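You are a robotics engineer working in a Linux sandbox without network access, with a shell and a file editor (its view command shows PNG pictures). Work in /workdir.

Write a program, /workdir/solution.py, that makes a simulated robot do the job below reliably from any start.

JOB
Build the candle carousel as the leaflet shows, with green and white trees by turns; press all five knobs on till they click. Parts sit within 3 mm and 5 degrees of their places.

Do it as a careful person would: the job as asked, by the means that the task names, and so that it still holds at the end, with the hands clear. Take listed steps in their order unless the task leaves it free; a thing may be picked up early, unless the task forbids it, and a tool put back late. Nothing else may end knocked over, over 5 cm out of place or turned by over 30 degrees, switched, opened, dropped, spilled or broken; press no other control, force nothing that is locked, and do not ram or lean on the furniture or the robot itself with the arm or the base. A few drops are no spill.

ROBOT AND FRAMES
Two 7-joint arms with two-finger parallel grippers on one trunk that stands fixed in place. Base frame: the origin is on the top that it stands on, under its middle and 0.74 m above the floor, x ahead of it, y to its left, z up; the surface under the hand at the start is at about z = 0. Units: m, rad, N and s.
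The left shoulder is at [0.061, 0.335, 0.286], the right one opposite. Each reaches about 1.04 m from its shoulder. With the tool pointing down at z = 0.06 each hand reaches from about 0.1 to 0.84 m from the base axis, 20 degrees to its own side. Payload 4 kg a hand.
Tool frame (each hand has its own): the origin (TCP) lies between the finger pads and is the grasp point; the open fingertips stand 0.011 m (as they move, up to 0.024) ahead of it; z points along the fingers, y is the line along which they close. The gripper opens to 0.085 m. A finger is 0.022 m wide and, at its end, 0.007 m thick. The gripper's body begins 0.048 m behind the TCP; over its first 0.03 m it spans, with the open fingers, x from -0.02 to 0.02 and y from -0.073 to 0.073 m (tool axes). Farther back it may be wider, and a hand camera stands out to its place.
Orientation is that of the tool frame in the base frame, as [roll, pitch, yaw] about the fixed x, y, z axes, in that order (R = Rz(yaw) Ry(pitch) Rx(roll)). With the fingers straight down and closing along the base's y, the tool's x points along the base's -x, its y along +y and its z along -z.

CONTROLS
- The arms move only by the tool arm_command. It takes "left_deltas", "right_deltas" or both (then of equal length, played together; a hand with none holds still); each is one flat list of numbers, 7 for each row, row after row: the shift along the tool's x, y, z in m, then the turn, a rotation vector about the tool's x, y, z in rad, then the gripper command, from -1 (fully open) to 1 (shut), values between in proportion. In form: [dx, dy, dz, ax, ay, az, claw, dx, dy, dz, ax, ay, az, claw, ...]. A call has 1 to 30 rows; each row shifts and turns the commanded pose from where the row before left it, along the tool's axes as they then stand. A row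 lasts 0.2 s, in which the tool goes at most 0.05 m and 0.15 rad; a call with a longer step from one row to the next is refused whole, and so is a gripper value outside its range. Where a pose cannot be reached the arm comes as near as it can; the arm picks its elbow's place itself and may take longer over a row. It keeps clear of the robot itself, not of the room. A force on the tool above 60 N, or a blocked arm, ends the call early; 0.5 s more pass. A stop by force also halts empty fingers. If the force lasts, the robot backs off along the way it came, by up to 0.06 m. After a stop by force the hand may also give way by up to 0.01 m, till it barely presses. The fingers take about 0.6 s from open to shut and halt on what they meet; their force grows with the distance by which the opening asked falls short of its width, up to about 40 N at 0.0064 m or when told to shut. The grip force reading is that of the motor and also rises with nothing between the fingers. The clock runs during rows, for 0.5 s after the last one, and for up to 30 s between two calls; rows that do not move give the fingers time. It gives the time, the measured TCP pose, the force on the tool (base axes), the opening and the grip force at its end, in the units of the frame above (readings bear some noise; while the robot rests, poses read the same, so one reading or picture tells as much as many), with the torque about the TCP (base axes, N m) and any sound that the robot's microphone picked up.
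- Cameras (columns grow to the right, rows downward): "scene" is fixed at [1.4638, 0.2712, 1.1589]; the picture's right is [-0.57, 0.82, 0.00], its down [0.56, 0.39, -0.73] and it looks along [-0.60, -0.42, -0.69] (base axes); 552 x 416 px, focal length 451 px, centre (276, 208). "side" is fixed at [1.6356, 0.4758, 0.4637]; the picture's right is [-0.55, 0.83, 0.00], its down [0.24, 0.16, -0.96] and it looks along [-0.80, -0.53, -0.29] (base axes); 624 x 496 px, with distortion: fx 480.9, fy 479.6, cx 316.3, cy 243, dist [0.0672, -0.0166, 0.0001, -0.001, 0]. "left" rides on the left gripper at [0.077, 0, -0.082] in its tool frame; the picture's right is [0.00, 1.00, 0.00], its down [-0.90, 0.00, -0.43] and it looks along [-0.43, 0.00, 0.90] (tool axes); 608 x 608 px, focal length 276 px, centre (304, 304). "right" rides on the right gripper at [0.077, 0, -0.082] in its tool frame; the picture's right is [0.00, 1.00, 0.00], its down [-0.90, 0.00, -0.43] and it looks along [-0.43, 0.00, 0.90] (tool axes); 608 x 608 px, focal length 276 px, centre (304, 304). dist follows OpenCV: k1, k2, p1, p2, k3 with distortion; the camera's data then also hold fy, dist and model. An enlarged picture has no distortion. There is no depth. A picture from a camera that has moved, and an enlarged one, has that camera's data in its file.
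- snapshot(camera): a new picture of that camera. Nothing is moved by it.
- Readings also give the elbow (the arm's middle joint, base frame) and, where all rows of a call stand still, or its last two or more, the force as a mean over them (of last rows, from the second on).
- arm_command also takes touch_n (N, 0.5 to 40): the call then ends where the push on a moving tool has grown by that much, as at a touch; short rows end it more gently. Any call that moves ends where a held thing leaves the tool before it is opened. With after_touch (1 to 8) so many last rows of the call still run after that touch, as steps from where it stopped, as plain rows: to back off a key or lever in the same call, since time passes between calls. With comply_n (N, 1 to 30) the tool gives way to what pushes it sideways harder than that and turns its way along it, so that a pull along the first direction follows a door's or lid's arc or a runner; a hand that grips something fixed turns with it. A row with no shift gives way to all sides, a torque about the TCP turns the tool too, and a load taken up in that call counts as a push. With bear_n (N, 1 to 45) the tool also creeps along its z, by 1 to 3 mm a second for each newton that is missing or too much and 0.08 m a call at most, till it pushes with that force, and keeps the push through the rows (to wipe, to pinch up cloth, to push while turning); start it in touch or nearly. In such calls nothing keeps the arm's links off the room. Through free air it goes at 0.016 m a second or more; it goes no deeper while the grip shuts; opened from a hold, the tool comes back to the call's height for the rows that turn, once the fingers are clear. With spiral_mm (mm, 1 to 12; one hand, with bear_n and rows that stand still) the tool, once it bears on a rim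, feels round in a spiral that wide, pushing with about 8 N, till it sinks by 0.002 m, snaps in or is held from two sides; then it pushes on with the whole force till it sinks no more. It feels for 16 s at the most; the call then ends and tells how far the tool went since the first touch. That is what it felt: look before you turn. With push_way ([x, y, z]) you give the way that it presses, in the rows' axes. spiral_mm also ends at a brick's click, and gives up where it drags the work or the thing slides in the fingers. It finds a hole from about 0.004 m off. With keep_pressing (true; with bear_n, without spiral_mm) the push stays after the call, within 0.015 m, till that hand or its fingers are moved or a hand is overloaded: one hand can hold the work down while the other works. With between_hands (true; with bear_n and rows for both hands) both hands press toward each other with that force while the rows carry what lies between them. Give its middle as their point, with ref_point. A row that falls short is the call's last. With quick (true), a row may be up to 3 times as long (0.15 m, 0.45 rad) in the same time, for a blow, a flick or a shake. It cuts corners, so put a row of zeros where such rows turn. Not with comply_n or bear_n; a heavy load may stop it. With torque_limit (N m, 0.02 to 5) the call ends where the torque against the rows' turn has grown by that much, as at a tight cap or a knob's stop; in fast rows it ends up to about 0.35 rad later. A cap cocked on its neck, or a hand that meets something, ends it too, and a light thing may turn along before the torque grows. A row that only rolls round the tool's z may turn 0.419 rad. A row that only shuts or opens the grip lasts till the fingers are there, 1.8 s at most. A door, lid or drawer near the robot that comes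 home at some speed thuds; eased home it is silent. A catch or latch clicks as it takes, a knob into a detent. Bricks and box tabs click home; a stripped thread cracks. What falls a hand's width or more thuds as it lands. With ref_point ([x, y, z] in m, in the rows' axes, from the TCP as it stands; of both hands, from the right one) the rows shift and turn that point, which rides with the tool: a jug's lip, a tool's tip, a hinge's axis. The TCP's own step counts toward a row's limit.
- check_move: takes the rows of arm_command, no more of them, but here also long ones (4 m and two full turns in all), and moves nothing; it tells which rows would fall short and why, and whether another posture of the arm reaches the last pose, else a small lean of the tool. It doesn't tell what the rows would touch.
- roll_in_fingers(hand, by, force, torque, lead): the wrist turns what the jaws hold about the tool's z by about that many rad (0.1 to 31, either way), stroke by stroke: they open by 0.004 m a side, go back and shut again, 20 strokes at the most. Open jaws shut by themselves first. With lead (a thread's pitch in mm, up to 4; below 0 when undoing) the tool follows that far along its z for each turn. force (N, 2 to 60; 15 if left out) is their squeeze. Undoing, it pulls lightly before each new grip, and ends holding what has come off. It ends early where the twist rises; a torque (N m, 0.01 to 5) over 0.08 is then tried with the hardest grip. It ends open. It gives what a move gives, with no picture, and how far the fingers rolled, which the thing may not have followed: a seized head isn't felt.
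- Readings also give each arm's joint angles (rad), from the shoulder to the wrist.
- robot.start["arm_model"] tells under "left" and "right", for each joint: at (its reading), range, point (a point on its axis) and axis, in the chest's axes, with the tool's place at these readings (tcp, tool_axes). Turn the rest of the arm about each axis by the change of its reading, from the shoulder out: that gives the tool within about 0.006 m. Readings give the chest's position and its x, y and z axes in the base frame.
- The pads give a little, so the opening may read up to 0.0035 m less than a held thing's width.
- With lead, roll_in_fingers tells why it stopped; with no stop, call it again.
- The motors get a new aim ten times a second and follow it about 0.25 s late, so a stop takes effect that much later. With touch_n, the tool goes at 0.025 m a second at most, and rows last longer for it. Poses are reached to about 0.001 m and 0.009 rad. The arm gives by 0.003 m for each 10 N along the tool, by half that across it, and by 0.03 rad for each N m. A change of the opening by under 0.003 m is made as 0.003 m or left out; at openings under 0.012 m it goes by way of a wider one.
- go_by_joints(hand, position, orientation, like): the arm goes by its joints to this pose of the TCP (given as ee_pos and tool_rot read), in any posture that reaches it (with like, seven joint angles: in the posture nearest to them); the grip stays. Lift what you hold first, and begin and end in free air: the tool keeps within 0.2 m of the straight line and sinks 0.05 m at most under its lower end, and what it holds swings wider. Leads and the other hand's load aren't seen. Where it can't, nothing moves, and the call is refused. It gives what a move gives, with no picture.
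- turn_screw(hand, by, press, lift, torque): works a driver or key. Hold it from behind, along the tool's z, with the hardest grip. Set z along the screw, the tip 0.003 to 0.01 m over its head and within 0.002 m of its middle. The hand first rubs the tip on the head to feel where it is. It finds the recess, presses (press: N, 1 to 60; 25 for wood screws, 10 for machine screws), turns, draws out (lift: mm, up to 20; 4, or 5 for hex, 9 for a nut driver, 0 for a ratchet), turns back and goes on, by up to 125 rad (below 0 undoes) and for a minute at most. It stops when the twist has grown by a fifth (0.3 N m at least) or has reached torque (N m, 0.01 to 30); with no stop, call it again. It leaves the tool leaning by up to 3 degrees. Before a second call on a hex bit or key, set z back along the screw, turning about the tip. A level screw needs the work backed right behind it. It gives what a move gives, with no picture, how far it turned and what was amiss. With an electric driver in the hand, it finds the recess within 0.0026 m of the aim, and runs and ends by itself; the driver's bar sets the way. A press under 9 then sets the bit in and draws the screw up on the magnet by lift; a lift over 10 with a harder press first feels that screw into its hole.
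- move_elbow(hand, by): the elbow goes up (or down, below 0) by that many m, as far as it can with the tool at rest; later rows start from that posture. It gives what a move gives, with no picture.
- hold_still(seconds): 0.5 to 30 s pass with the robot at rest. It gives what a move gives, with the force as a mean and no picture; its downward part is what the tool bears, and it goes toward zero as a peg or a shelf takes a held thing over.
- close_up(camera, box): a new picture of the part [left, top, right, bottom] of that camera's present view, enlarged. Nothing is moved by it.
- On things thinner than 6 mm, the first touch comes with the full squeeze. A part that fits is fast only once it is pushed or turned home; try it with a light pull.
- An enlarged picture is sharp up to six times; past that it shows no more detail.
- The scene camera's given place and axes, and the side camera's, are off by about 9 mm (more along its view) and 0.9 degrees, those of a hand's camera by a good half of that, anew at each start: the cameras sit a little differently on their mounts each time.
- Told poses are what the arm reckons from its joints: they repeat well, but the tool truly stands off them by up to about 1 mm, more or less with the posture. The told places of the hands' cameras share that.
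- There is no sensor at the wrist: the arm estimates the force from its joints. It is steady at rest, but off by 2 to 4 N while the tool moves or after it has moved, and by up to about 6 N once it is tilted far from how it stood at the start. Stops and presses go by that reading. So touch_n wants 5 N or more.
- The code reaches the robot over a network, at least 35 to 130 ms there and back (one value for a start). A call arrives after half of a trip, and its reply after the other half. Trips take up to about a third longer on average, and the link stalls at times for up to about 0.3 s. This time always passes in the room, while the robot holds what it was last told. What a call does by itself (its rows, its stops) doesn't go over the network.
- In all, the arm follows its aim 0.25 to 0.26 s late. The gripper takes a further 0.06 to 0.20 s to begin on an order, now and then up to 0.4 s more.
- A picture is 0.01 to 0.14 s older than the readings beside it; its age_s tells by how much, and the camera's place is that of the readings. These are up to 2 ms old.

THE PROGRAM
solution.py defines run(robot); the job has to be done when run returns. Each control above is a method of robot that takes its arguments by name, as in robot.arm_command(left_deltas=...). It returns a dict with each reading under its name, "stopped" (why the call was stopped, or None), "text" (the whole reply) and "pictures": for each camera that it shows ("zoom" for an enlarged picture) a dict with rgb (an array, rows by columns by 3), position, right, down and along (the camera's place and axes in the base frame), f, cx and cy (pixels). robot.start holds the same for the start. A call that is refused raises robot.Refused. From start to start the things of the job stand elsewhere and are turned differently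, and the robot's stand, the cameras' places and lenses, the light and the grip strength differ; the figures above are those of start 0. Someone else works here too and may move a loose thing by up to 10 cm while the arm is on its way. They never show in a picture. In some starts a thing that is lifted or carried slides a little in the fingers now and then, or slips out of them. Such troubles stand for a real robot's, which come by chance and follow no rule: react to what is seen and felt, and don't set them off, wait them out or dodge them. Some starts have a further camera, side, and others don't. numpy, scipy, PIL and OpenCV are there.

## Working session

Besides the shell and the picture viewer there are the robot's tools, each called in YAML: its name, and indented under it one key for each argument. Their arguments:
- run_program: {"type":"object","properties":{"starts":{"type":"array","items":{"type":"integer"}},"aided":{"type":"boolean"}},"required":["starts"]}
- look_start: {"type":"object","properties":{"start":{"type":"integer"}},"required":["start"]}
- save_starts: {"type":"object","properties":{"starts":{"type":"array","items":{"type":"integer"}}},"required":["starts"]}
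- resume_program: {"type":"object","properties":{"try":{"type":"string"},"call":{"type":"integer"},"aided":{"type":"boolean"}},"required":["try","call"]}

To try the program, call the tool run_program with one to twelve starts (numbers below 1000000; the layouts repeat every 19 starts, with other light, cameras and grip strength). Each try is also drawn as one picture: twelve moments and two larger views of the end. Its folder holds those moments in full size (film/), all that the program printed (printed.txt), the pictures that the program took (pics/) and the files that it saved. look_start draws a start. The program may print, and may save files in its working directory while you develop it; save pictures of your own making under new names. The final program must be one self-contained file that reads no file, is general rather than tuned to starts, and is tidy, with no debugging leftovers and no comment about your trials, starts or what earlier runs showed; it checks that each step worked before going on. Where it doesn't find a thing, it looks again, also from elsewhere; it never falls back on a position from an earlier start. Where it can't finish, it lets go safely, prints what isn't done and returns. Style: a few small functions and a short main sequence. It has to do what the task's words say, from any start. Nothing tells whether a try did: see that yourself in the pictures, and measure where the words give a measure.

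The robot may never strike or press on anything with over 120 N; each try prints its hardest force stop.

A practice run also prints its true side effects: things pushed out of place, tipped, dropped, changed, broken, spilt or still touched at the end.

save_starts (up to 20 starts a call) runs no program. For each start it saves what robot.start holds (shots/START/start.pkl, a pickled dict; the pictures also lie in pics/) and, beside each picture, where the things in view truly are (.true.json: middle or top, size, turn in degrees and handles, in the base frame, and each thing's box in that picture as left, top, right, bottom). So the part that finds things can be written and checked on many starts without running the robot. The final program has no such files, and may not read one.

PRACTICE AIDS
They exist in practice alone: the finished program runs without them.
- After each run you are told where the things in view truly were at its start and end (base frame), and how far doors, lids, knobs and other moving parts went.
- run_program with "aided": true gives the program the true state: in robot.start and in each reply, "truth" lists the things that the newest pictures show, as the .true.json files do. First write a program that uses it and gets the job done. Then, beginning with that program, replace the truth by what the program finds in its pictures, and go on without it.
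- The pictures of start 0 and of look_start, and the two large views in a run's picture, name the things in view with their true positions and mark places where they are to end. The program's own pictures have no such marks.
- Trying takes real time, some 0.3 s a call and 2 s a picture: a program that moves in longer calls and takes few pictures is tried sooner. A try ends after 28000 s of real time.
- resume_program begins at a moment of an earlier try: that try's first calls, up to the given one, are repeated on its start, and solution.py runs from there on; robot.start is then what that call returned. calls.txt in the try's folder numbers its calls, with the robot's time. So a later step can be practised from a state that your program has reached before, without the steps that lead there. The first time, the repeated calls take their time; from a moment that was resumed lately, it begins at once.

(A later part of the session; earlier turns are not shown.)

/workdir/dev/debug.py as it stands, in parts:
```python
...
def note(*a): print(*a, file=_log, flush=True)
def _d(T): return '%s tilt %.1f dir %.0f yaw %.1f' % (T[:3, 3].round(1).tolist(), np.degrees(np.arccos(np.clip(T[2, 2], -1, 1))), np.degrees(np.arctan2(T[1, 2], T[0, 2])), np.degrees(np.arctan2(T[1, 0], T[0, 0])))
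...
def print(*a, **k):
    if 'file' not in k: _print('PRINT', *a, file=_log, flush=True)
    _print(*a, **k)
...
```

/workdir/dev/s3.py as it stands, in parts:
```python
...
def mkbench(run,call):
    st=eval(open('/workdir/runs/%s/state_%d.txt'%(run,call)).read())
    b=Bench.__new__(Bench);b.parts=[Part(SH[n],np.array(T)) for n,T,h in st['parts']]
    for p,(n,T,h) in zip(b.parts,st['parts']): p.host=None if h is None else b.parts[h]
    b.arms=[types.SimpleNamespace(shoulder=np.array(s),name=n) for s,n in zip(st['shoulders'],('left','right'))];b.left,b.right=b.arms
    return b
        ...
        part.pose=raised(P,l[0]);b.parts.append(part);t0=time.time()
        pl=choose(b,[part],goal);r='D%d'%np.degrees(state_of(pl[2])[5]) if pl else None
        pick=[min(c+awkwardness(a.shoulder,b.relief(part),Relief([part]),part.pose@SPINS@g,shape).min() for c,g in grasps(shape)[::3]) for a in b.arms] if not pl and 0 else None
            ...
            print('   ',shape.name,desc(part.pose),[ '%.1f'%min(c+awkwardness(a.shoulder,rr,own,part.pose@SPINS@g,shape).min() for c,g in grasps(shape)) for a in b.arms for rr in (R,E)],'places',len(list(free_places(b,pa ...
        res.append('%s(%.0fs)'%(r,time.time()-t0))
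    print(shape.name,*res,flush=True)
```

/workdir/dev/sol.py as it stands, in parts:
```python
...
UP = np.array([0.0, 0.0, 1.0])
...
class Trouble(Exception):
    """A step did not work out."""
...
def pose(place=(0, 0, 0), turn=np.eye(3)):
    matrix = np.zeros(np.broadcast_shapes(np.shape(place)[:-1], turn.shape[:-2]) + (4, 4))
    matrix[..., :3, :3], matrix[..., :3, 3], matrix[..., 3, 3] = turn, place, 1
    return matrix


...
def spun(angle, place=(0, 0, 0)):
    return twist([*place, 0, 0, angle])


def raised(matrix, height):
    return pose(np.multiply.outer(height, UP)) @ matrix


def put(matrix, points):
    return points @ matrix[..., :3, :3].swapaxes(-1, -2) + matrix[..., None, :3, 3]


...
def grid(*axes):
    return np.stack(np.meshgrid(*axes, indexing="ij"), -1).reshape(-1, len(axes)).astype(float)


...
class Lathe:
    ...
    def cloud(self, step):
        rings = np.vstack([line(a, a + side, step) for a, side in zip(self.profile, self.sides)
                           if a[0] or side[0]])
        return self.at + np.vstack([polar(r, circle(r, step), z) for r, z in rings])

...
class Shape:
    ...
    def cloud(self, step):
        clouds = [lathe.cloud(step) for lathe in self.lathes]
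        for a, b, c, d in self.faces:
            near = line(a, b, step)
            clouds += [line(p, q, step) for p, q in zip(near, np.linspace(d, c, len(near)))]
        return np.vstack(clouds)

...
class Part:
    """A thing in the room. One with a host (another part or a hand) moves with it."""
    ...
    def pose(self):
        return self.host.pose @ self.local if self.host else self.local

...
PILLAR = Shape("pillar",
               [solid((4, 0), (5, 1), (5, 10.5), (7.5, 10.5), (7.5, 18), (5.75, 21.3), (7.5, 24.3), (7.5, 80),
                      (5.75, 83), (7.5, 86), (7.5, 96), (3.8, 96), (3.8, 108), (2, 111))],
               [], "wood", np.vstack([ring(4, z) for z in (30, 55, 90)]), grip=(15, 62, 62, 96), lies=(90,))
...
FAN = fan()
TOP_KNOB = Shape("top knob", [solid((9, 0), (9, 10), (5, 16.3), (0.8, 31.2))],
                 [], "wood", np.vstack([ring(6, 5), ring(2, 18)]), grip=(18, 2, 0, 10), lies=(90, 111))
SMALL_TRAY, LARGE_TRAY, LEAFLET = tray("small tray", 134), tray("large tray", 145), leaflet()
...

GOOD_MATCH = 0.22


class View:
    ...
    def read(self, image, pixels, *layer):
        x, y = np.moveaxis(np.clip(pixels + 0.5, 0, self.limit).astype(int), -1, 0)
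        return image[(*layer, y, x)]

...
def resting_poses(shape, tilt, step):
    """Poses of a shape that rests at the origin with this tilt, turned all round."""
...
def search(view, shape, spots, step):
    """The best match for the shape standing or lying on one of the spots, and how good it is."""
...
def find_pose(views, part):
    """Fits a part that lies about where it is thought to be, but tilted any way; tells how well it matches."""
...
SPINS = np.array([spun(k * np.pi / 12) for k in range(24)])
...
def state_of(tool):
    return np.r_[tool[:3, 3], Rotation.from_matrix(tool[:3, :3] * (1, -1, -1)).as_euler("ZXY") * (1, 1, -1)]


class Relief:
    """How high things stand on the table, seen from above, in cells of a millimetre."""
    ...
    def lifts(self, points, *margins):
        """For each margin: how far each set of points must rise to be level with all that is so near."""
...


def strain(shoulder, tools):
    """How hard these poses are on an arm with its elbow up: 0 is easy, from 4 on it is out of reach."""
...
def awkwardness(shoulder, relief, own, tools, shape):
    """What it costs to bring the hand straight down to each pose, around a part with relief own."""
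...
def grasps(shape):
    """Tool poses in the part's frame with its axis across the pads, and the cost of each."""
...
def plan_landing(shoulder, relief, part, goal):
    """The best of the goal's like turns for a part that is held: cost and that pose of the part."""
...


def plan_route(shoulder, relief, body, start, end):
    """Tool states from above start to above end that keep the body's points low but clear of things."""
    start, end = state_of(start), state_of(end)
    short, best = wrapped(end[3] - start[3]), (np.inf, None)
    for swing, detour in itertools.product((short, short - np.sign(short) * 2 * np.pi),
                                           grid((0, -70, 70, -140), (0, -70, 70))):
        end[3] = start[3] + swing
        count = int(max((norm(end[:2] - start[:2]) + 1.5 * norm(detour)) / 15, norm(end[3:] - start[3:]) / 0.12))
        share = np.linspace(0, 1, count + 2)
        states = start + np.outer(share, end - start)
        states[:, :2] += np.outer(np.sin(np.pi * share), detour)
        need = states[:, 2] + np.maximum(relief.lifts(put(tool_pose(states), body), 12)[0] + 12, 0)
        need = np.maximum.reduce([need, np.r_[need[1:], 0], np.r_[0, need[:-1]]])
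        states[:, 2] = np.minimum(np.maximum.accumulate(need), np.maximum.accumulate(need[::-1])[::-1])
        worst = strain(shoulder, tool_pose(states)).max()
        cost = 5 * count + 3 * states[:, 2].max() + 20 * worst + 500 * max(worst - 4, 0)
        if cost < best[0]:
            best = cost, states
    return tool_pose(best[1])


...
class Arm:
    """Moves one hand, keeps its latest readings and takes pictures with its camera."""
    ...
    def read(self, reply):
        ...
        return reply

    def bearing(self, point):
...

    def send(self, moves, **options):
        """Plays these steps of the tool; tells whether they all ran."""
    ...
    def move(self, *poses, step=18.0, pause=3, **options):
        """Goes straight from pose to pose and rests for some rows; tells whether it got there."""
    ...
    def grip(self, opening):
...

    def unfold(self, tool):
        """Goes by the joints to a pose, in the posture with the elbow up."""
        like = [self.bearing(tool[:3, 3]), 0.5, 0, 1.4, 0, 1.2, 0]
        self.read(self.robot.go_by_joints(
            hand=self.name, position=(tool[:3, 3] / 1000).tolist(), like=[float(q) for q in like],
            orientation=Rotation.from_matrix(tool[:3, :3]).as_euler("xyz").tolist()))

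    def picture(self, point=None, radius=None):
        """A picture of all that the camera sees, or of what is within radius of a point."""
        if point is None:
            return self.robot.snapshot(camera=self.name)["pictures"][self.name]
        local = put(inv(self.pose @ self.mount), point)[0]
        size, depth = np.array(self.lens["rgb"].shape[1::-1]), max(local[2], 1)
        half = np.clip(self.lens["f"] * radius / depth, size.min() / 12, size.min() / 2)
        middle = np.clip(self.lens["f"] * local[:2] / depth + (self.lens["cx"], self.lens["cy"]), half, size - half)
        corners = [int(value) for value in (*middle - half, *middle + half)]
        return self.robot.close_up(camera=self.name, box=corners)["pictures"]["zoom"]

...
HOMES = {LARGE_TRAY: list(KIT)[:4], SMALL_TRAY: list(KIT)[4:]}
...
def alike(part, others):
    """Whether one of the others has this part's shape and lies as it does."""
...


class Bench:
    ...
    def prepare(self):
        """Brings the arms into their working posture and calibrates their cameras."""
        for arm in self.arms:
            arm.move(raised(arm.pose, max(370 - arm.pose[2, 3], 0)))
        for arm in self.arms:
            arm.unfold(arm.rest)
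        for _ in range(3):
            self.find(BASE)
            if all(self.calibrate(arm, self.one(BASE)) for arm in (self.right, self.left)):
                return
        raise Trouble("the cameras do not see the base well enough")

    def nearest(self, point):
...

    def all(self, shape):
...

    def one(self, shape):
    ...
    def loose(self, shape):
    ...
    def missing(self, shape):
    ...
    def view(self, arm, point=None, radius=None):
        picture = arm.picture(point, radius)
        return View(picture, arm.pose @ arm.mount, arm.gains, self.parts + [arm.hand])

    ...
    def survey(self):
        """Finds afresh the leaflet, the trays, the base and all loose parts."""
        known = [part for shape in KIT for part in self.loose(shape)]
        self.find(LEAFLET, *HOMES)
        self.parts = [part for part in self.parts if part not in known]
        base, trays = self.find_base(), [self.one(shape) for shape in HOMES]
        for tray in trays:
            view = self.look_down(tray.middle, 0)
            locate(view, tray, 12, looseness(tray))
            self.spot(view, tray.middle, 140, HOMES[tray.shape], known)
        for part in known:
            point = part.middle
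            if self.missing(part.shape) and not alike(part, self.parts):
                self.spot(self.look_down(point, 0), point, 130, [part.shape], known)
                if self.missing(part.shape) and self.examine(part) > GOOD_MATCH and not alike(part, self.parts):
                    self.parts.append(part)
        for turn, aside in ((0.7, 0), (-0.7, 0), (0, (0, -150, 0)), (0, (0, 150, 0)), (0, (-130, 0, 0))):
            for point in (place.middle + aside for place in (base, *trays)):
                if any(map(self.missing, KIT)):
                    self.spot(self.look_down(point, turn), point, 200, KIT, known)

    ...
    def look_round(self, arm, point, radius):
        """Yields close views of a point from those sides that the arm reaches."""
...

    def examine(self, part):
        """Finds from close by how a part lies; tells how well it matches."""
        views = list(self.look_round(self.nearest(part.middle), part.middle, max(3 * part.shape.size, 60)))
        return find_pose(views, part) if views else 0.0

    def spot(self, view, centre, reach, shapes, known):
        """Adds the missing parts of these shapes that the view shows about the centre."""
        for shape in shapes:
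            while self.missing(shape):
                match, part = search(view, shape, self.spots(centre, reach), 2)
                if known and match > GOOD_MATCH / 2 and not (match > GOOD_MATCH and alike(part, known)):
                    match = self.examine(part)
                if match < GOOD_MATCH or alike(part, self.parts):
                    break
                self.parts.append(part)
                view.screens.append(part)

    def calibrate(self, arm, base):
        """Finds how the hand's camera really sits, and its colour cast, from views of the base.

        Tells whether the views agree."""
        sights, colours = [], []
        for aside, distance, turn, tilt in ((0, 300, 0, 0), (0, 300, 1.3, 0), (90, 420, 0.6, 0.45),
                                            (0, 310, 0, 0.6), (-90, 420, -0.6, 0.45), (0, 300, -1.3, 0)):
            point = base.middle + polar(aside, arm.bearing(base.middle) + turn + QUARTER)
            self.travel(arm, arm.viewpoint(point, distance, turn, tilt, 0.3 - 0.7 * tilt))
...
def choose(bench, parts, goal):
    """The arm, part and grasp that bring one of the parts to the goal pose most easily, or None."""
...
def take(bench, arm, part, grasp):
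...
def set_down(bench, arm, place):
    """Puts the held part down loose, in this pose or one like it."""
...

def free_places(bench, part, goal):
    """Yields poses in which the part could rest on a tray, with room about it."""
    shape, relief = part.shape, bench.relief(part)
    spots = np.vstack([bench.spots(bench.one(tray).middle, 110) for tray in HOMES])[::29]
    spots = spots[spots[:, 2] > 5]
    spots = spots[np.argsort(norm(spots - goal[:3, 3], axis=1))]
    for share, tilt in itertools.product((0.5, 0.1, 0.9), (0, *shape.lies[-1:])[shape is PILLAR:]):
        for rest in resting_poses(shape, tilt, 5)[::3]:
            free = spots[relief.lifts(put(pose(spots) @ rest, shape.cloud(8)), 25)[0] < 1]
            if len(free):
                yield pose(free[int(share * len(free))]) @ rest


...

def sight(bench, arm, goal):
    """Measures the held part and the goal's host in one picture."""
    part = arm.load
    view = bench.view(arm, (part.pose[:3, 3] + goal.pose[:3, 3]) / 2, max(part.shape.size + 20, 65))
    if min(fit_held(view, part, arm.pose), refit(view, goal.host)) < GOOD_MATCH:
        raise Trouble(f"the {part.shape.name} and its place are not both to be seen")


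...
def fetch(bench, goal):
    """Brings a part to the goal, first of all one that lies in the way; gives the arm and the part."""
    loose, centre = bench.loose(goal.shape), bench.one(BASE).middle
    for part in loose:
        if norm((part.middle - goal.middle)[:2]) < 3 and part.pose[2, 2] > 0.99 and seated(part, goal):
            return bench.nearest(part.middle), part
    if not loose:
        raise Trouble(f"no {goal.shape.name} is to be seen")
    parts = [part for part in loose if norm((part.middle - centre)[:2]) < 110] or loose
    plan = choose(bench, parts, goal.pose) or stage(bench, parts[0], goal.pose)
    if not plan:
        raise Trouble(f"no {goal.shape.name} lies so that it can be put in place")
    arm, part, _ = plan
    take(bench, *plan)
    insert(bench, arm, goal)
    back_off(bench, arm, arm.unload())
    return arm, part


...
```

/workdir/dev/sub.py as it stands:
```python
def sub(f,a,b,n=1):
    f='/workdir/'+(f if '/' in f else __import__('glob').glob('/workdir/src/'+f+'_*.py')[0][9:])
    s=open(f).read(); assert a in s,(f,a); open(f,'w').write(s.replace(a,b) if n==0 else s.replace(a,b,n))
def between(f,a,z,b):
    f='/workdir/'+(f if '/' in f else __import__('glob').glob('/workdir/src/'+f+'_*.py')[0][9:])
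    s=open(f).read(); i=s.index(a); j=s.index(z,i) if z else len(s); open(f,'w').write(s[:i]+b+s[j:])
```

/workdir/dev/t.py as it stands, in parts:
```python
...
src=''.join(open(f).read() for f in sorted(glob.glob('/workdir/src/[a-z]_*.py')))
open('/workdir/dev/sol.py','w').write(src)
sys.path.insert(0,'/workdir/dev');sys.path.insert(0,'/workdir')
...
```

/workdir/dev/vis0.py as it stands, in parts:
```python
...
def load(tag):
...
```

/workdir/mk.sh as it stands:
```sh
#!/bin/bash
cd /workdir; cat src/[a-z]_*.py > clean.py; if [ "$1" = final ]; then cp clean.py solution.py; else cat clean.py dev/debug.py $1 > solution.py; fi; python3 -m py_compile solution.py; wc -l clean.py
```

View /workdir/pics/m.png

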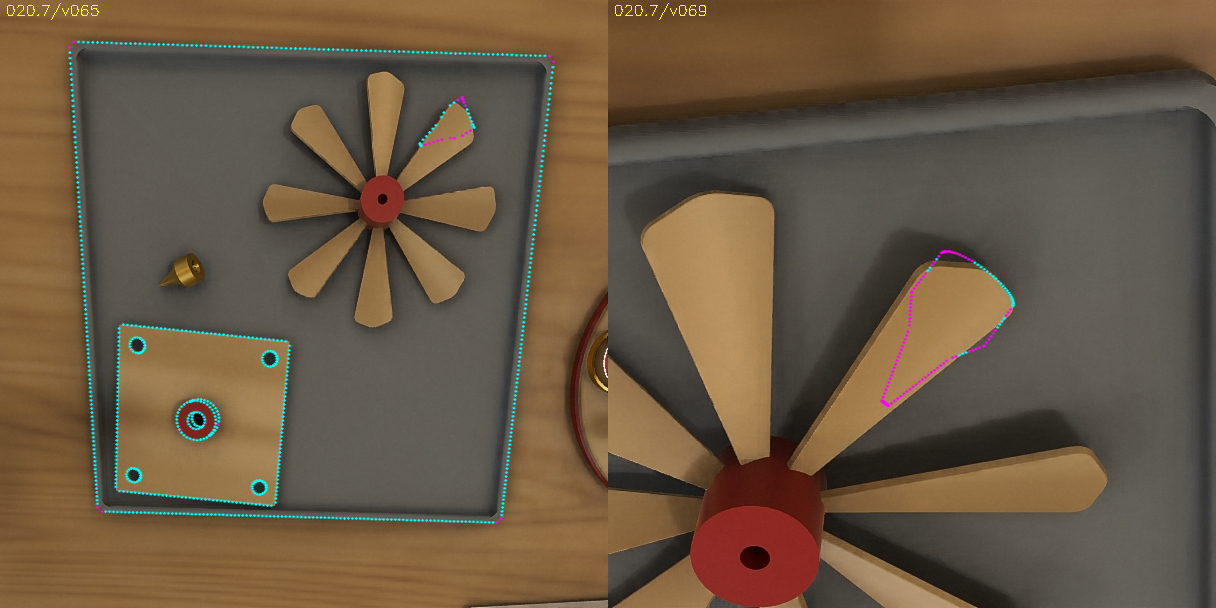

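```bash
cd /workdir; PYTHONPATH=dev python3 - <<'E'
from sub import *
sub('f','self.parts + [arm.hand])','self.parts + [Part(arm.hand.shape, arm.pose)])')
# examine gives a verdict
between('f','    def examine','    def calibrate','''    def examine(self, part):
        """Finds from close by how a part lies; tells whether it is there at all."""
        views = list(self.look_round(self.nearest(part.middle), part.middle, max(3 * part.shape.size, 60)))
        return bool(views) and find_pose(views, part) > SURE_MATCH

    def spot(self, view, centre, reach, shapes, known):
        """Adds the missing parts of these shapes that the view shows about the centre."""
        for shape in shapes:
            while self.missing(shape):
                match, part = search(view, shape, self.spots(centre, reach), 2)
                plain = match > GOOD_MATCH and (not known or alike(part, known))
                if not (plain or match > GOOD_MATCH / 2 and self.examine(part)) or alike(part, self.parts):
                    break
                self.parts.append(part)
                view.screens.append(part)

''')
sub('f','self.examine(part) > GOOD_MATCH and','self.examine(part) and')
sub('c','GOOD_MATCH = 0.22\n','GOOD_MATCH = 0.22  # enough where a part is expected\nSURE_MATCH = 0.3  # enough where it may lie any way\n')
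# joints
between('e','    def unfold','    def picture','''    def rise(self):
        """Goes straight up into free air; tells whether it got high enough for large moves."""
        self.move(raised(self.pose, max(390 - self.pose[2, 3], 0)))
        return self.pose[2, 3] > 340

    def unfold(self):
        """Goes by the joints to the place of rest, in the posture with the elbow up."""
        like = [self.bearing(self.rest[:3, 3]), 0.5, 0, 1.4, 0, 1.2, 0]
        self.read(self.robot.go_by_joints(
            hand=self.name, position=(self.rest[:3, 3] / 1000).tolist(), like=[float(q) for q in like],
            orientation=Rotation.from_matrix(self.rest[:3, :3]).as_euler("xyz").tolist()))

''')
sub('f','            arm.move(raised(arm.pose, max(370 - arm.pose[2, 3], 0)))\n','            arm.rise()\n')
sub('f','arm.unfold(arm.rest)','arm.unfold()')
sub('f','''        for _ in range(3):
            route =''','''        for attempt in range(3):
            if attempt == 2 and arm.rise():
                arm.unfold()
            route =''')
between('d','    for swing, detour in','        need = states','''    paces = (1, 3, 1 / 3) if abs(end[5] - start[5]) > 0.7 else (1,)
    for swing, detour, pace in itertools.product((short, short - np.sign(short) * 2 * np.pi),
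                                                 grid((0, -70, 70, -140), (0, -70, 70)), paces):
        end[3] = start[3] + swing
        count = int(max((norm(end[:2] - start[:2]) + 1.5 * norm(detour)) / 15,
                        norm(end[3:] - start[3:]) / (0.12 if pace == 1 else 0.09)))
        share = np.linspace(0, 1, count + 2)
        states = start + np.outer(share, end - start)
        states[:, :2] += np.outer(np.sin(np.pi * share), detour)
        states[:, 5] = start[5] + (end[5] - start[5]) * (share ** pace if pace > 1 else 1 - (1 - share) ** (1 / pace))
''')
between('g','def free_places','def sight','''def free_places(bench, part):
    """Yields poses for putting the part down on a tray with room about it: standing, leaning, then lying."""
    shape, relief = part.shape, bench.relief(part)
    spots = np.vstack([bench.spots(bench.one(tray).middle, 110) for tray in HOMES])[::29]
    spots = spots[spots[:, 2] > 5]
    spots = spots[np.argsort(norm(spots - part.middle, axis=1))]
    tilts = shape.lies if shape is PILLAR else (0, 12, 24, *shape.lies[-1:])
    for tilt, share, turn in itertools.product(tilts, (0.1, 0.6), (0, 0.7, -0.7)):
        rest = spun(turn) @ resting_poses(shape, tilt, 5)[0]
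        free = spots[relief.lifts(put(pose(spots) @ rest, shape.cloud(8)), 25)[0] < 1]
        if len(free):
            yield pose(free[int(share * len(free))]) @ rest


def stage(bench, part):
    """Moves a part to a free place, upright if it can; tells whether there was a way to."""
    for place in free_places(bench, part):
        plan = choose(bench, [part], place)
        if plan:
            take(bench, *plan)
            set_down(bench, plan[0], place)
            if not bench.examine(part):
                raise Trouble(f"the {part.shape.name} did not stay where it was put")
            return True
    return False


def arrange(bench, parts, goal):
    """A plan that brings one of the parts to the goal. If all lie badly, one is stood up or turned first."""
    for _ in range(4):
        plan = choose(bench, [part for part in parts if part.pose[2, 2] > 0.7 or part.shape is PILLAR], goal)
        if plan:
            return plan
        if not any(stage(bench, part) for part in parts):
            break
    return choose(bench, parts, goal)


''')
sub('g','choose(bench, parts, goal.pose) or stage(bench, parts[0], goal.pose)','arrange(bench, parts, goal.pose)')
E
cd dev; python3 - <<'E'
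s=open('s3.py').read()
i=s.index("        pl=choose(b,[part],goal);");j=s.index("        res.append(")
s=s[:i]+'''        r=''
        for _ in range(4):
            if part.pose[2,2]>.7 or shape is PILLAR:
                pl=choose(b,[part],goal)
                if pl: r+='D%d'%np.degrees(state_of(pl[2])[5]);break
            for place in free_places(b,part):
                pl=choose(b,[part],place)
                if pl: break
            if not pl: r+='X';break
            tl=np.degrees(np.arccos(place[2,2]));r+='S%d/%d,'%(round(tl),np.degrees(state_of(pl[2])[5]))
            part.pose=place if tl>45 else pose([*place[:2,3],6])
'''+s[j:]
open('s3.py','w').write(s)
E
(timeout 560 python3 s3.py "top knob" pillar > /tmp/a.txt &  timeout 560 python3 s3.py knob "green tree" > /tmp/b.txt; wait); cat /tmp/a.txt /tmp/b.txt
```

```text
top knob S111/-11,S111/-1,S111/-1,S111/-11,(39s) S111/-16,S111/-16,S111/-26,S111/-26,(40s) S111/-6,S111/-6,S111/-6,S24/-21,(38s) S111/-25,S24/-21,D0(19s) S111/-21,S111/-11,S111/-11,S24/-21,(37s) S24/-15,D0(10s) S24/-21,D0(7s) S24/-21,D0(8s) S111/-11,S111/-6,S111/-1,S111/-1,(39s) S111/-21,S24/-21,D0(20s) S24/-26,D0(10s) S111/-6,S111/-6,S111/-6,S111/-6,(38s)
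pillar D-19(1s) D-19(1s) D-24(1s) S90/10,D-9(3s) D0(1s) D-9(1s) D-14(1s) S90/-15,D-19(3s) D0(1s) D-19(1s) D-34(1s) D-9(1s)
knob S12/-4,D0(6s) S24/-14,D9(9s) S90/10,S0/-19,D0(14s) S0/-19,D0(3s) S90/15,S0/-19,D0(14s) S0/-19,D0(3s) S0/-19,D9(1s) X(12s) S12/44,D10(5s) S0/-19,D0(3s) S0/-19,D0(3s) S24/5,D0(10s)
green tree X(12s) S0/-30,D-20(2s) X(12s) S24/-10,D-19(10s) X(13s) S100/-14,S0/-35,D-20(13s) S100/-15,S0/-35,D-19(14s) X(12s) S24/-9,D-19(10s) S0/65,D-20(1s) S0/-34,D-19(1s) S0/-29,D-20(1s)
```

```bash
cd /workdir/dev; cat > s7.py <<'E'
from s3 import *
calls=sorted(int(f.split('_')[-1][:-4]) for f in glob.glob('/workdir/runs/019_start8/state_*'))
b=mkbench('019_start8',calls[18]);part=b.loose(TOP_KNOB)[0];print(b.one(LARGE_TRAY).middle,b.left.shoulder)
R=b.relief(part);sh=b.left.shoulder
for xy in ((560,330),(690,400)):
  for d in range(0,360,30):
    part.pose=pose([*xy,6])@spun(np.radians(d))@resting_poses(TOP_KNOB,111,5)[0];own=Relief([part]);best={}
    for c,g in grasps(TOP_KNOB):
        t=round(np.degrees(state_of(g)[5])) if abs(state_of(g)[3])<1 else None
        t=round(np.degrees(np.arctan2(g[0,2],-g[2,2])))
        if t not in (70,75,80,85,90): continue
        best[t]=min(best.get(t,99),c+awkwardness(sh,R,own,part.pose@SPINS@g,TOP_KNOB).min())
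    print(xy,d,{k:round(float(v),1) for k,v in sorted(best.items())})
for xy in ((560,330),(640,330),(700,400)):
 for lean in (12,24,30):
  for d in (0,40):
    part.pose=pose([*xy,6])@spun(np.radians(d))@resting_poses(TOP_KNOB,lean,5)[0];own=Relief([part]);best={}
    for c,g in grasps(TOP_KNOB):
        t=round(np.degrees(np.arctan2(g[0,2],-g[2,2])))
        if t not in (70,75,80,85,90): continue
        best[t]=min(best.get(t,99),c+awkwardness(sh,R,own,part.pose@SPINS@g,TOP_KNOB).min())
    print('land',xy,lean,d,{k:round(float(v),1) for k,v in sorted(best.items())})
E
python3 s7.py
```

```text
[628.55 305.74   6.  ] [ 62.3 335.  285.7]
(560, 330) 0 {70: 99.0, 75: 99.0, 80: 99.0, 85: 5.8, 90: 5.9}
(560, 330) 30 {70: 99.0, 75: 99.0, 80: 99.0, 85: 5.8, 90: 5.9}
(560, 330) 60 {70: 99.0, 75: 99.0, 80: 99.0, 85: 5.8, 90: 5.9}
(560, 330) 90 {70: 99.0, 75: 99.0, 80: 99.0, 85: 5.8, 90: 5.9}
(560, 330) 120 {70: 99.0, 75: 99.0, 80: 99.0, 85: 6.3, 90: 6.7}
(560, 330) 150 {70: 99.0, 75: 99.0, 80: 99.0, 85: 99.0, 90: 99.0}
(560, 330) 180 {70: 99.0, 75: 99.0, 80: 99.0, 85: 99.0, 90: 99.0}
(560, 330) 210 {70: 99.0, 75: 99.0, 80: 99.0, 85: 99.0, 90: 99.0}
(560, 330) 240 {70: 99.0, 75: 99.0, 80: 99.0, 85: 6.2, 90: 6.6}
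(560, 330) 270 {70: 99.0, 75: 99.0, 80: 99.0, 85: 5.8, 90: 5.9}
(560, 330) 300 {70: 99.0, 75: 99.0, 80: 99.0, 85: 5.8, 90: 5.9}
(560, 330) 330 {70: 99.0, 75: 99.0, 80: 99.0, 85: 5.8, 90: 5.9}
(690, 400) 0 {70: 99.0, 75: 99.0, 80: 99.0, 85: 99.0, 90: 99.0}
(690, 400) 30 {70: 99.0, 75: 99.0, 80: 99.0, 85: 99.0, 90: 99.0}
(690, 400) 60 {70: 99.0, 75: 99.0, 80: 99.0, 85: 11.0, 90: 8.3}
(690, 400) 90 {70: 99.0, 75: 99.0, 80: 99.0, 85: 5.8, 90: 5.9}
(690, 400) 120 {70: 99.0, 75: 99.0, 80: 99.0, 85: 5.8, 90: 5.9}
(690, 400) 150 {70: 99.0, 75: 99.0, 80: 99.0, 85: 7.5, 90: 6.7}
(690, 400) 180 {70: 99.0, 75: 99.0, 80: 99.0, 85: 99.0, 90: 99.0}
(690, 400) 210 {70: 99.0, 75: 99.0, 80: 99.0, 85: 10.3, 90: 8.2}
(690, 400) 240 {70: 99.0, 75: 99.0, 80: 99.0, 85: 5.8, 90: 5.9}
(690, 400) 270 {70: 99.0, 75: 99.0, 80: 99.0, 85: 5.8, 90: 5.9}
(690, 400) 300 {70: 99.0, 75: 99.0, 80: 99.0, 85: 7.5, 90: 6.5}
(690, 400) 330 {70: 99.0, 75: 99.0, 80: 99.0, 85: 99.0, 90: 99.0}
land (560, 330) 12 0 {70: 99.0, 75: 99.0, 80: 99.0, 85: 99.0, 90: 99.0}
land (560, 330) 12 40 {70: 99.0, 75: 99.0, 80: 99.0, 85: 99.0, 90: 99.0}
land (560, 330) 24 0 {70: 99.0, 75: 99.0, 80: 99.0, 85: 99.0, 90: 99.0}
land (560, 330) 24 40 {70: 99.0, 75: 99.0, 80: 99.0, 85: 99.0, 90: 99.0}
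land (560, 330) 30 0 {70: 99.0, 75: 99.0, 80: 99.0, 85: 99.0, 90: 99.0}
land (560, 330) 30 40 {70: 10.7, 75: 99.0, 80: 99.0, 85: 99.0, 90: 99.0}
land (640, 330) 12 0 {70: 99.0, 75: 99.0, 80: 99.0, 85: 99.0, 90: 99.0}
land (640, 330) 12 40 {70: 10.7, 75: 11.6, 80: 99.0, 85: 99.0, 90: 99.0}
land (640, 330) 24 0 {70: 99.0, 75: 99.0, 80: 99.0, 85: 99.0, 90: 99.0}
land (640, 330) 24 40 {70: 9.6, 75: 10.5, 80: 13.1, 85: 99.0, 90: 99.0}
land (640, 330) 30 0 {70: 99.0, 75: 99.0, 80: 99.0, 85: 99.0, 90: 99.0}
land (640, 330) 30 40 {70: 8.1, 75: 10.1, 80: 11.0, 85: 99.0, 90: 99.0}
land (700, 400) 12 0 {70: 99.0, 75: 99.0, 80: 99.0, 85: 99.0, 90: 99.0}
land (700, 400) 12 40 {70: 9.4, 75: 10.8, 80: 13.3, 85: 99.0, 90: 99.0}
land (700, 400) 24 0 {70: 99.0, 75: 99.0, 80: 99.0, 85: 99.0, 90: 99.0}
land (700, 400) 24 40 {70: 8.8, 75: 9.6, 80: 10.7, 85: 13.0, 90: 99.0}
land (700, 400) 30 0 {70: 11.0, 75: 99.0, 80: 99.0, 85: 99.0, 90: 99.0}
land (700, 400) 30 40 {70: 6.8, 75: 8.6, 80: 10.2, 85: 11.1, 90: 99.0}
```

```bash
cd /workdir; PYTHONPATH=dev python3 - <<'E'
from sub import *
between('g','def free_places','def sight','''def free_places(bench, part):
    """Yields poses for putting the part down on a tray with room about it: standing, leaning, then lying."""
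    shape, relief = part.shape, bench.relief(part)
    spots = np.vstack([bench.spots(bench.one(tray).middle, 110) for tray in HOMES])[::29]
    spots = spots[spots[:, 2] > 5]
    spots = spots[np.argsort(norm(spots - part.middle, axis=1))]
    tilts = shape.lies if shape is PILLAR else (0, 20, *shape.lies[-1:])
    for tilt, share, turn in itertools.product(tilts, (0.1, 0.6), (0, -1.2, 1.2)):
        rest = spun(turn) @ resting_poses(shape, tilt, 5)[0]
        free = spots[relief.lifts(put(pose(spots) @ rest, shape.cloud(8)), 25)[0] < 1]
        if len(free):
            yield pose(free[int(share * len(free))]) @ rest


def stage(bench, parts, goal):
    """Moves one of the parts to a pose from which it can be brought to the goal; gives the plan for that."""
    for part in parts:
        for place in free_places(bench, part):
            plan = choose(bench, [part], place)
            if plan and choose(bench, [Part(part.shape, place)], goal):
                take(bench, *plan)
                set_down(bench, plan[0], place)
                return bench.examine(part) and choose(bench, [part], goal)
    return None


''')
sub('g','arrange(bench, parts, goal.pose)','choose(bench, parts, goal.pose) or stage(bench, parts, goal.pose)')
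E
cd dev; cat > s8.py <<'E'
from s3 import *
import sol
def route(b,arm,part,grasp,goal):
    local=inv(grasp)@part.pose;R=b.relief(part);held=Part(part.shape,part.pose);held.local=local
    c,g=plan_landing(arm.shoulder,R,held,goal);end=raised(g@inv(local),30)
    body=np.vstack([hand(18).cloud(8),put(local,part.shape.cloud(8))]);t0=time.time()
    r=plan_route(arm.shoulder,R,body,grasp,end);s=strain(arm.shoulder,r);return '%s%d:%.1f/%.1f'%(arm.name[0],np.degrees(state_of(end)[3]),s.max(),s[-1])
for run in sys.argv[1:]:
    calls=sorted(int(f.split('_')[-1][:-4]) for f in glob.glob('/workdir/runs/%s/state_*'%run))
    b=mkbench(run,calls[18]);part=b.loose(TOP_KNOB)[0];goal=b.one(FAN).pose@pose(24.6*UP);home=part.middle*(1,1,0)+6*UP;out=[]
    for d in range(0,360,30):
        part.pose=pose(home)@spun(np.radians(d))@resting_poses(TOP_KNOB,111,5)[0];t0=time.time()
        pl=choose(b,[part],goal);r=''
        if not pl:
            for place in free_places(b,part):
                pl=choose(b,[part],place) and choose(b,[Part(TOP_KNOB,place)],goal)
                if pl: r='S%d,'%round(np.degrees(np.arccos(place[2,2])));break
        out.append(r+(route(b,*pl,goal) if pl else 'X')+'(%.0fs)'%(time.time()-t0))
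    print(run,goal[:2,3],home[:2],*out,flush=True)
E
(timeout 560 python3 s8.py 020_start7 020_start1 019_start8 > /tmp/a.txt &  timeout 560 python3 s8.py 020_start2 020_start4 > /tmp/b.txt; wait); cat /tmp/a.txt /tmp/b.txt; python3 - <<'E'
import json,glob
out=[]
for k in range(19):
    for f in glob.glob('/workdir/shots/%d/**/*scene*.true.json'%k,recursive=True):
        j=json.load(open(f)); j=j if isinstance(j,list) else j.get('things',j)
        out+=[(k,[round(x*1000) for x in t['centre'][:2]]) for t in j if 'base' in t['name']]
print(out)
E
```

```text
020_start7 [538.98  67.1 ] [595.25 439.4 ] l-105:2.6/2.3(1s) l-105:2.5/2.3(1s) l-105:2.3/2.3(1s) l-105:2.3/2.3(1s) l-105:2.3/2.3(1s) l-105:2.4/2.3(1s) S111,l-105:2.7/2.3(8s) S111,l-105:2.7/2.3(8s) l-105:2.3/2.3(1s) l-105:2.3/2.3(1s) l-105:2.3/2.3(1s) l-105:2.4/2.3(1s)
020_start1 [556.57  80.93] [652.78 453.  ] l-105:3.4/2.0(1s) l-105:2.9/2.0(1s) l-105:2.0/2.0(1s) l-105:2.1/2.0(1s) l-105:2.0/2.0(1s) l-105:2.1/2.0(1s) S111,l-105:2.3/2.0(8s) l-105:2.8/2.0(1s) l-105:2.0/2.0(1s) l-105:2.0/2.0(1s) l-105:2.0/2.0(1s) l-105:2.1/2.0(1s)
019_start8 [592.16   8.5 ] [641.26 392.75] l-107:1.8/1.3(1s) l-107:1.9/1.3(1s) l-107:1.3/1.3(1s) l-107:1.4/1.3(1s) l-107:1.4/1.3(1s) l-107:1.4/1.3(1s) S111,l-107:1.3/1.3(8s) l-107:2.9/1.3(1s) l-107:1.3/1.3(1s) l-107:1.3/1.3(1s) l-107:1.3/1.3(1s) l-107:1.5/1.3(1s)
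[(0, [624, -30]), (1, [557, 81]), (2, [609, 55]), (3, [563, 72]), (4, [625, 4]), (5, [619, -19]), (6, [623, 26]), (7, [539, 67]), (8, [593, 7]), (9, [590, 13]), (10, [539, 0]), (11, [606, 23]), (12, [523, 25]), (13, [601, -25]), (14, [549, 60]), (15, [610, -24]), (16, [566, 134]), (17, [565, 62]), (18, [562, 14])]Traceback (most recent call last):
  File "/workdir/dev/s8.py", line 1, in <module>
    from s3 import *
  File "/workdir/dev/s3.py", line 2, in <module>
    from t import *
  File "/workdir/dev/t.py", line 6, in <module>
    np.set_printoptions(precision=2,suppress=True,linewidth=200)
    ^^
NameError: name 'np' is not defined
```

```bash
cd /workdir; grep -h " held " runs/020_start*/log.txt | python3 -c "
import sys,re
for l in sys.stdin:
    m=eval(re.search(r'moved (\[.*?\])',l).group(1))
    if max(map(abs,m))>1.2: print(l[:150].rstrip())
"; grep -h -c "by sight" runs/020_start*/log.txt; sed -i "s#open('/workdir/dev/sol.py','w').write(src)#import os\nif open('/workdir/dev/sol.py').read()!=src: open('/workdir/dev/sol.%d'%os.getpid(),'w').write(src);os.replace('/workdir/dev/sol.%d'%os.getpid(),'/workdir/dev/sol.py')#" dev/t.py
cat > dev/x3.py <<'E'
# forced drops (development only)
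import random as _rnd
_CHANCE = {'turntable': .5, 'green tree': .25, 'white tree': .25, 'pillar': .25, 'candle': .25, 'roof': .5, 'knob': .25, 'fan': .5, 'top knob': .5}
_armed = [False]; _seen = set()
_inst2 = install
def install(bench, shape, host, seat):
    key = shape.name, len([p for p in bench.all(shape) if p.host])
    if key not in _seen: _seen.add(key); _armed[0] = _rnd.random() < _CHANCE[shape.name]
    return _inst2(bench, shape, host, seat)
_send2 = Arm.send
def _sd2(self, moves, **o):
    if _armed[0] and self.load and len(moves) > 9 and not o:
        _armed[0] = False; k = _rnd.randint(1, int(len(moves) * .8))
        _send2(self, moves[:k]); part, self.load = self.load, None
        note('FORCED DROP', part.shape.name, _d(part.pose), 'call', _calls[0])
        self.grip(part.shape.grip[0] + 6); self.send([np.zeros(6)] * 2); self.load = part; self.claw = 1.0
        return _send2(self, [np.zeros(6)])
    return _send2(self, moves, **o)
Arm.send = _sd2
TRIES = 4
E
./mk.sh dev/x3.py
```

```text
    held v056 candle m 0.66 tint 1.00 [529.7, 55.0, 41.5] tilt 0.7 dir 2 yaw -75.2 moved [-0.1, 0.0, -2.9] TRUE err [-1.2, -0.0, -0.0] tilt 1 yaw -79.
20
20
20
19
1297 clean.py
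Traceback (most recent call last):
  File "<string>", line 4, in <module>
    m=eval(re.search(r'moved (\[.*?\])',l).group(1))
           ^^^^^^^^^^^^^^^^^^^^^^^^^^^^^^^^^^^^^
AttributeError: 'NoneType' object has no attribute 'group'
```

run_program:
  starts: [12,16,10,5]
  aided: true

```text
start 12: the program ran to its end; ended at 3508 s after 1692 calls; force stops 0; side effects: none; picture: runs/021_start12/film.png
truly, at the start (base frame, m): carousel base middle [0.523, 0.025, 0.017], turned 93.0 degrees; carousel turntable middle [0.445, 0.223, 0.084], turned 0.0 degrees; wooden tree middle [0.505, -0.354, 0.033], turned 5.0 degrees; carousel pillar middle [0.438, -0.36, 0.063], turned 5.0 degrees; carousel candle middle [0.637, -0.342, 0.015], turned 5.0 degrees; wooden tree middle [0.493, -0.221, 0.033], turned 5.0 degrees; carousel pillar middle [0.432, -0.293, 0.063], turned 5.0 degrees; carousel candle middle [0.631, -0.275, 0.015], turned 5.0 degrees; wooden tree middle [0.499, -0.287, 0.033], turned 5.0 degrees; carousel pillar middle [0.426, -0.227, 0.063], turned 5.0 degrees; carousel candle middle [0.625, -0.209, 0.015], turned 5.0 degrees; wooden tree middle [0.511, -0.177, 0.033], turned 42.0 degrees; carousel pillar middle [0.42, -0.161, 0.063], turned 5.0 degrees; carousel candle middle [0.619, -0.143, 0.015], turned 5.0 degrees; carousel roof middle [0.454, 0.377, 0.016], turned 90.0 degrees; carousel fan middle [0.59, 0.26, 0.018], turned 0.0 degrees
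truly, at the end (base frame, m): carousel base middle [0.523, 0.025, 0.017], turned 93.0 degrees; carousel turntable middle [0.524, 0.025, 0.097], turned -179.0 degrees; wooden tree middle [0.491, 0.025, 0.053], turned 58.0 degrees; carousel pillar middle [0.481, -0.021, 0.073], turned 9.0 degrees; carousel candle middle [0.527, -0.053, 0.025], turned -76.0 degrees; wooden tree middle [0.524, -0.008, 0.053], turned -88.0 degrees; carousel pillar middle [0.477, 0.067, 0.073], turned 9.0 degrees; carousel candle middle [0.445, 0.021, 0.025], turned 90.0 degrees; wooden tree middle [0.556, 0.025, 0.053], turned -14.0 degrees; carousel pillar middle [0.566, 0.072, 0.073], turned 67.0 degrees; carousel candle middle [0.52, 0.103, 0.025], turned 102.0 degrees; wooden tree middle [0.523, 0.058, 0.053], turned 130.0 degrees; carousel pillar middle [0.57, -0.017, 0.073], turned 107.0 degrees; carousel candle middle [0.602, 0.028, 0.025], turned -8.0 degrees; carousel roof middle [0.523, 0.025, 0.123], turned 3.0 degrees; carousel fan middle [0.59, 0.26, 0.018], turned 0.0 degrees
the turntable slipped out of the fingers
the green tree slipped out of the fingers
the pillar slipped out of the fingers
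the candle slipped out of the fingers
the candle slipped out of the fingers
the roof and its place are not both to be seen
the knob slipped out of the fingers
no knob is to be seen
no knob is to be seen
no knob is to be seen
no knob is to be seen
stopped, as a step went amiss 4 times
not done: 1 x fan
not done: 1 x top knob
not done: 1 x knob

start 16: the program ran to its end; ended at 2235 s after 1067 calls; force stops 0; side effects: none; picture: runs/021_start16/film.png
truly, at the start (base frame, m): carousel base middle [0.566, 0.134, 0.017], turned 86.0 degrees; carousel turntable middle [0.495, 0.323, 0.084], turned 0.0 degrees; wooden tree middle [0.557, -0.255, 0.033], turned 0.0 degrees; carousel pillar middle [0.49, -0.255, 0.063], turned 0.0 degrees; carousel candle middle [0.69, -0.255, 0.015], turned 0.0 degrees; wooden tree middle [0.581, -0.107, 0.033], turned -110.0 degrees; carousel pillar middle [0.49, -0.188, 0.063], turned 0.0 degrees; carousel candle middle [0.69, -0.188, 0.015], turned 0.0 degrees; wooden tree middle [0.631, -0.214, 0.033], turned -43.0 degrees; carousel pillar middle [0.49, -0.122, 0.063], turned 0.0 degrees; carousel candle middle [0.69, -0.122, 0.015], turned 0.0 degrees; wooden tree middle [0.557, -0.055, 0.033], turned 0.0 degrees; carousel pillar middle [0.49, -0.055, 0.063], turned 0.0 degrees; carousel candle middle [0.69, -0.055, 0.015], turned 0.0 degrees; carousel roof middle [0.504, 0.477, 0.016], turned 90.0 degrees; carousel fan middle [0.64, 0.36, 0.018], turned 0.0 degrees
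truly, at the end (base frame, m): carousel base middle [0.566, 0.134, 0.017], turned 86.0 degrees; carousel turntable middle [0.566, 0.134, 0.097], turned -3.0 degrees; wooden tree middle [0.564, 0.102, 0.053], turned -123.0 degrees; carousel pillar middle [0.613, 0.175, 0.073], turned -50.0 degrees; carousel candle middle [0.643, 0.129, 0.025], turned -174.0 degrees; wooden tree middle [0.532, 0.136, 0.053], turned -10.0 degrees; carousel pillar middle [0.608, 0.087, 0.073], turned 130.0 degrees; carousel candle middle [0.561, 0.057, 0.025], turned -130.0 degrees; wooden tree middle [0.567, 0.167, 0.053], turned -15.0 degrees; carousel pillar middle [0.519, 0.093, 0.073], turned 86.0 degrees; carousel candle middle [0.488, 0.14, 0.025], turned 50.0 degrees; wooden tree middle [0.599, 0.132, 0.053], turned -92.0 degrees; carousel pillar middle [0.525, 0.182, 0.073], turned -78.0 degrees; carousel candle middle [0.571, 0.212, 0.025], turned -103.0 degrees; carousel roof middle [0.566, 0.134, 0.123], turned -3.0 degrees; carousel fan middle [0.64, 0.36, 0.018], turned 0.0 degrees
the white tree slipped out of the fingers
the candle slipped out of the fingers
the candle slipped out of the fingers
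the knob slipped out of the fingers
the pillar's tip is not to be seen
the knob slipped out of the fingers
no knob lies so that it can be put in place
no knob lies so that it can be put in place
no knob lies so that it can be put in place
no knob lies so that it can be put in place
stopped, as a step went amiss 4 times
not done: 1 x fan
not done: 1 x top knob
not done: 1 x knob

start 10: the program ran to its end; ended at 1266 s after 543 calls; force stops 0; side effects: none; picture: runs/021_start10/film.png
truly, at the start (base frame, m): carousel base middle [0.539, 0.0, 0.017], turned 89.0 degrees; carousel turntable middle [0.495, 0.223, 0.084], turned 0.0 degrees; wooden tree middle [0.557, -0.355, 0.033], turned 0.0 degrees; carousel pillar middle [0.49, -0.355, 0.063], turned 0.0 degrees; carousel candle middle [0.69, -0.355, 0.015], turned 0.0 degrees; wooden tree middle [0.58, -0.187, 0.033], turned -179.0 degrees; carousel pillar middle [0.49, -0.288, 0.063], turned 0.0 degrees; carousel candle middle [0.69, -0.288, 0.015], turned 0.0 degrees; wooden tree middle [0.555, -0.251, 0.033], turned -90.0 degrees; carousel pillar middle [0.49, -0.222, 0.063], turned 0.0 degrees; carousel candle middle [0.69, -0.222, 0.015], turned 0.0 degrees; wooden tree middle [0.579, -0.143, 0.033], turned 44.0 degrees; carousel pillar middle [0.49, -0.155, 0.063], turned 0.0 degrees; carousel candle middle [0.69, -0.155, 0.015], turned 0.0 degrees; carousel roof middle [0.504, 0.377, 0.016], turned 90.0 degrees; carousel fan middle [0.64, 0.26, 0.018], turned 0.0 degrees
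truly, at the end (base frame, m): carousel base middle [0.539, 0.0, 0.017], turned 89.0 degrees; carousel turntable middle [0.538, 0.001, 0.097], turned 178.0 degrees; wooden tree middle [0.557, -0.355, 0.033], turned 0.0 degrees; carousel pillar middle [0.49, -0.355, 0.063], turned 0.0 degrees; carousel candle middle [0.69, -0.355, 0.015], turned 0.0 degrees; wooden tree middle [0.539, 0.033, 0.053], turned -91.0 degrees; carousel pillar middle [0.49, -0.288, 0.063], turned 0.0 degrees; carousel candle middle [0.69, -0.288, 0.015], turned 0.0 degrees; wooden tree middle [0.572, 0.0, 0.053], turned -124.0 degrees; carousel pillar middle [0.49, -0.222, 0.063], turned 0.0 degrees; carousel candle middle [0.69, -0.222, 0.015], turned 0.0 degrees; wooden tree middle [0.638, -0.073, 0.015], turned -147.0 degrees; carousel pillar middle [0.49, -0.155, 0.063], turned 0.0 degrees; carousel candle middle [0.69, -0.155, 0.015], turned 0.0 degrees; carousel roof middle [0.504, 0.377, 0.016], turned 90.0 degrees; carousel fan middle [0.64, 0.26, 0.018], turned 0.0 degrees
the white tree slipped out of the fingers
the white tree does not go into its place
the white tree is held the wrong way
the white tree does not go into its place
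the white tree is held the wrong way
stopped, as a step went amiss 4 times
not done: 1 x roof
not done: 1 x fan
not done: 1 x top knob
not done: 4 x candle
not done: 1 x green tree
not done: 1 x white tree
not done: 4 x pillar
not done: 4 x knob

start 5: the program ran to its end; ended at 2968 s after 1380 calls; force stops 0; side effects: none; picture: runs/021_start5/film.png
truly, at the start (base frame, m): carousel base middle [0.619, -0.019, 0.017], turned -89.0 degrees; carousel turntable middle [0.545, 0.173, 0.084], turned 0.0 degrees; wooden tree middle [0.585, -0.412, 0.033], turned -3.0 degrees; carousel pillar middle [0.518, -0.408, 0.063], turned -3.0 degrees; carousel candle middle [0.718, -0.42, 0.015], turned -3.0 degrees; wooden tree middle [0.579, -0.269, 0.033], turned 166.0 degrees; carousel pillar middle [0.522, -0.341, 0.063], turned -3.0 degrees; carousel candle middle [0.722, -0.354, 0.015], turned -3.0 degrees; wooden tree middle [0.591, -0.319, 0.033], turned -139.0 degrees; carousel pillar middle [0.526, -0.275, 0.063], turned -3.0 degrees; carousel candle middle [0.726, -0.287, 0.015], turned -3.0 degrees; wooden tree middle [0.607, -0.198, 0.033], turned 122.0 degrees; carousel pillar middle [0.53, -0.208, 0.063], turned -3.0 degrees; carousel candle middle [0.73, -0.22, 0.015], turned -3.0 degrees; carousel roof middle [0.554, 0.327, 0.016], turned 90.0 degrees; carousel fan middle [0.69, 0.21, 0.018], turned 0.0 degrees
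truly, at the end (base frame, m): carousel base middle [0.619, -0.019, 0.017], turned -89.0 degrees; carousel turntable middle [0.619, -0.019, 0.097], turned 90.0 degrees; wooden tree middle [0.587, -0.018, 0.053], turned -117.0 degrees; carousel pillar middle [0.575, -0.064, 0.073], turned -3.0 degrees; carousel candle middle [0.542, -0.02, 0.025], turned 71.0 degrees; wooden tree middle [0.619, -0.052, 0.053], turned -7.0 degrees; carousel pillar middle [0.665, -0.063, 0.073], turned 95.0 degrees; carousel candle middle [0.619, 0.059, 0.025], turned -161.0 degrees; wooden tree middle [0.652, -0.019, 0.053], turned -110.0 degrees; carousel pillar middle [0.574, 0.025, 0.073], turned -3.0 degrees; carousel candle middle [0.698, -0.018, 0.025], turned -7.0 degrees; wooden tree middle [0.62, 0.014, 0.053], turned -58.0 degrees; carousel pillar middle [0.664, 0.026, 0.073], turned -48.0 degrees; carousel candle middle [0.62, -0.098, 0.025], turned 89.0 degrees; carousel roof middle [0.62, -0.019, 0.123], turned 90.0 degrees; carousel fan middle [0.62, -0.019, 0.154], turned -92.0 degrees
the turntable slipped out of the fingers
the white tree slipped out of the fingers
the green tree slipped out of the fingers
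the pillar slipped out of the fingers
the pillar and its place are not both to be seen
the pillar and its place are not both to be seen
the candle is not where it was
the candle slipped out of the fingers
the knob slipped out of the fingers
no top knob lies so that it can be put in place
```

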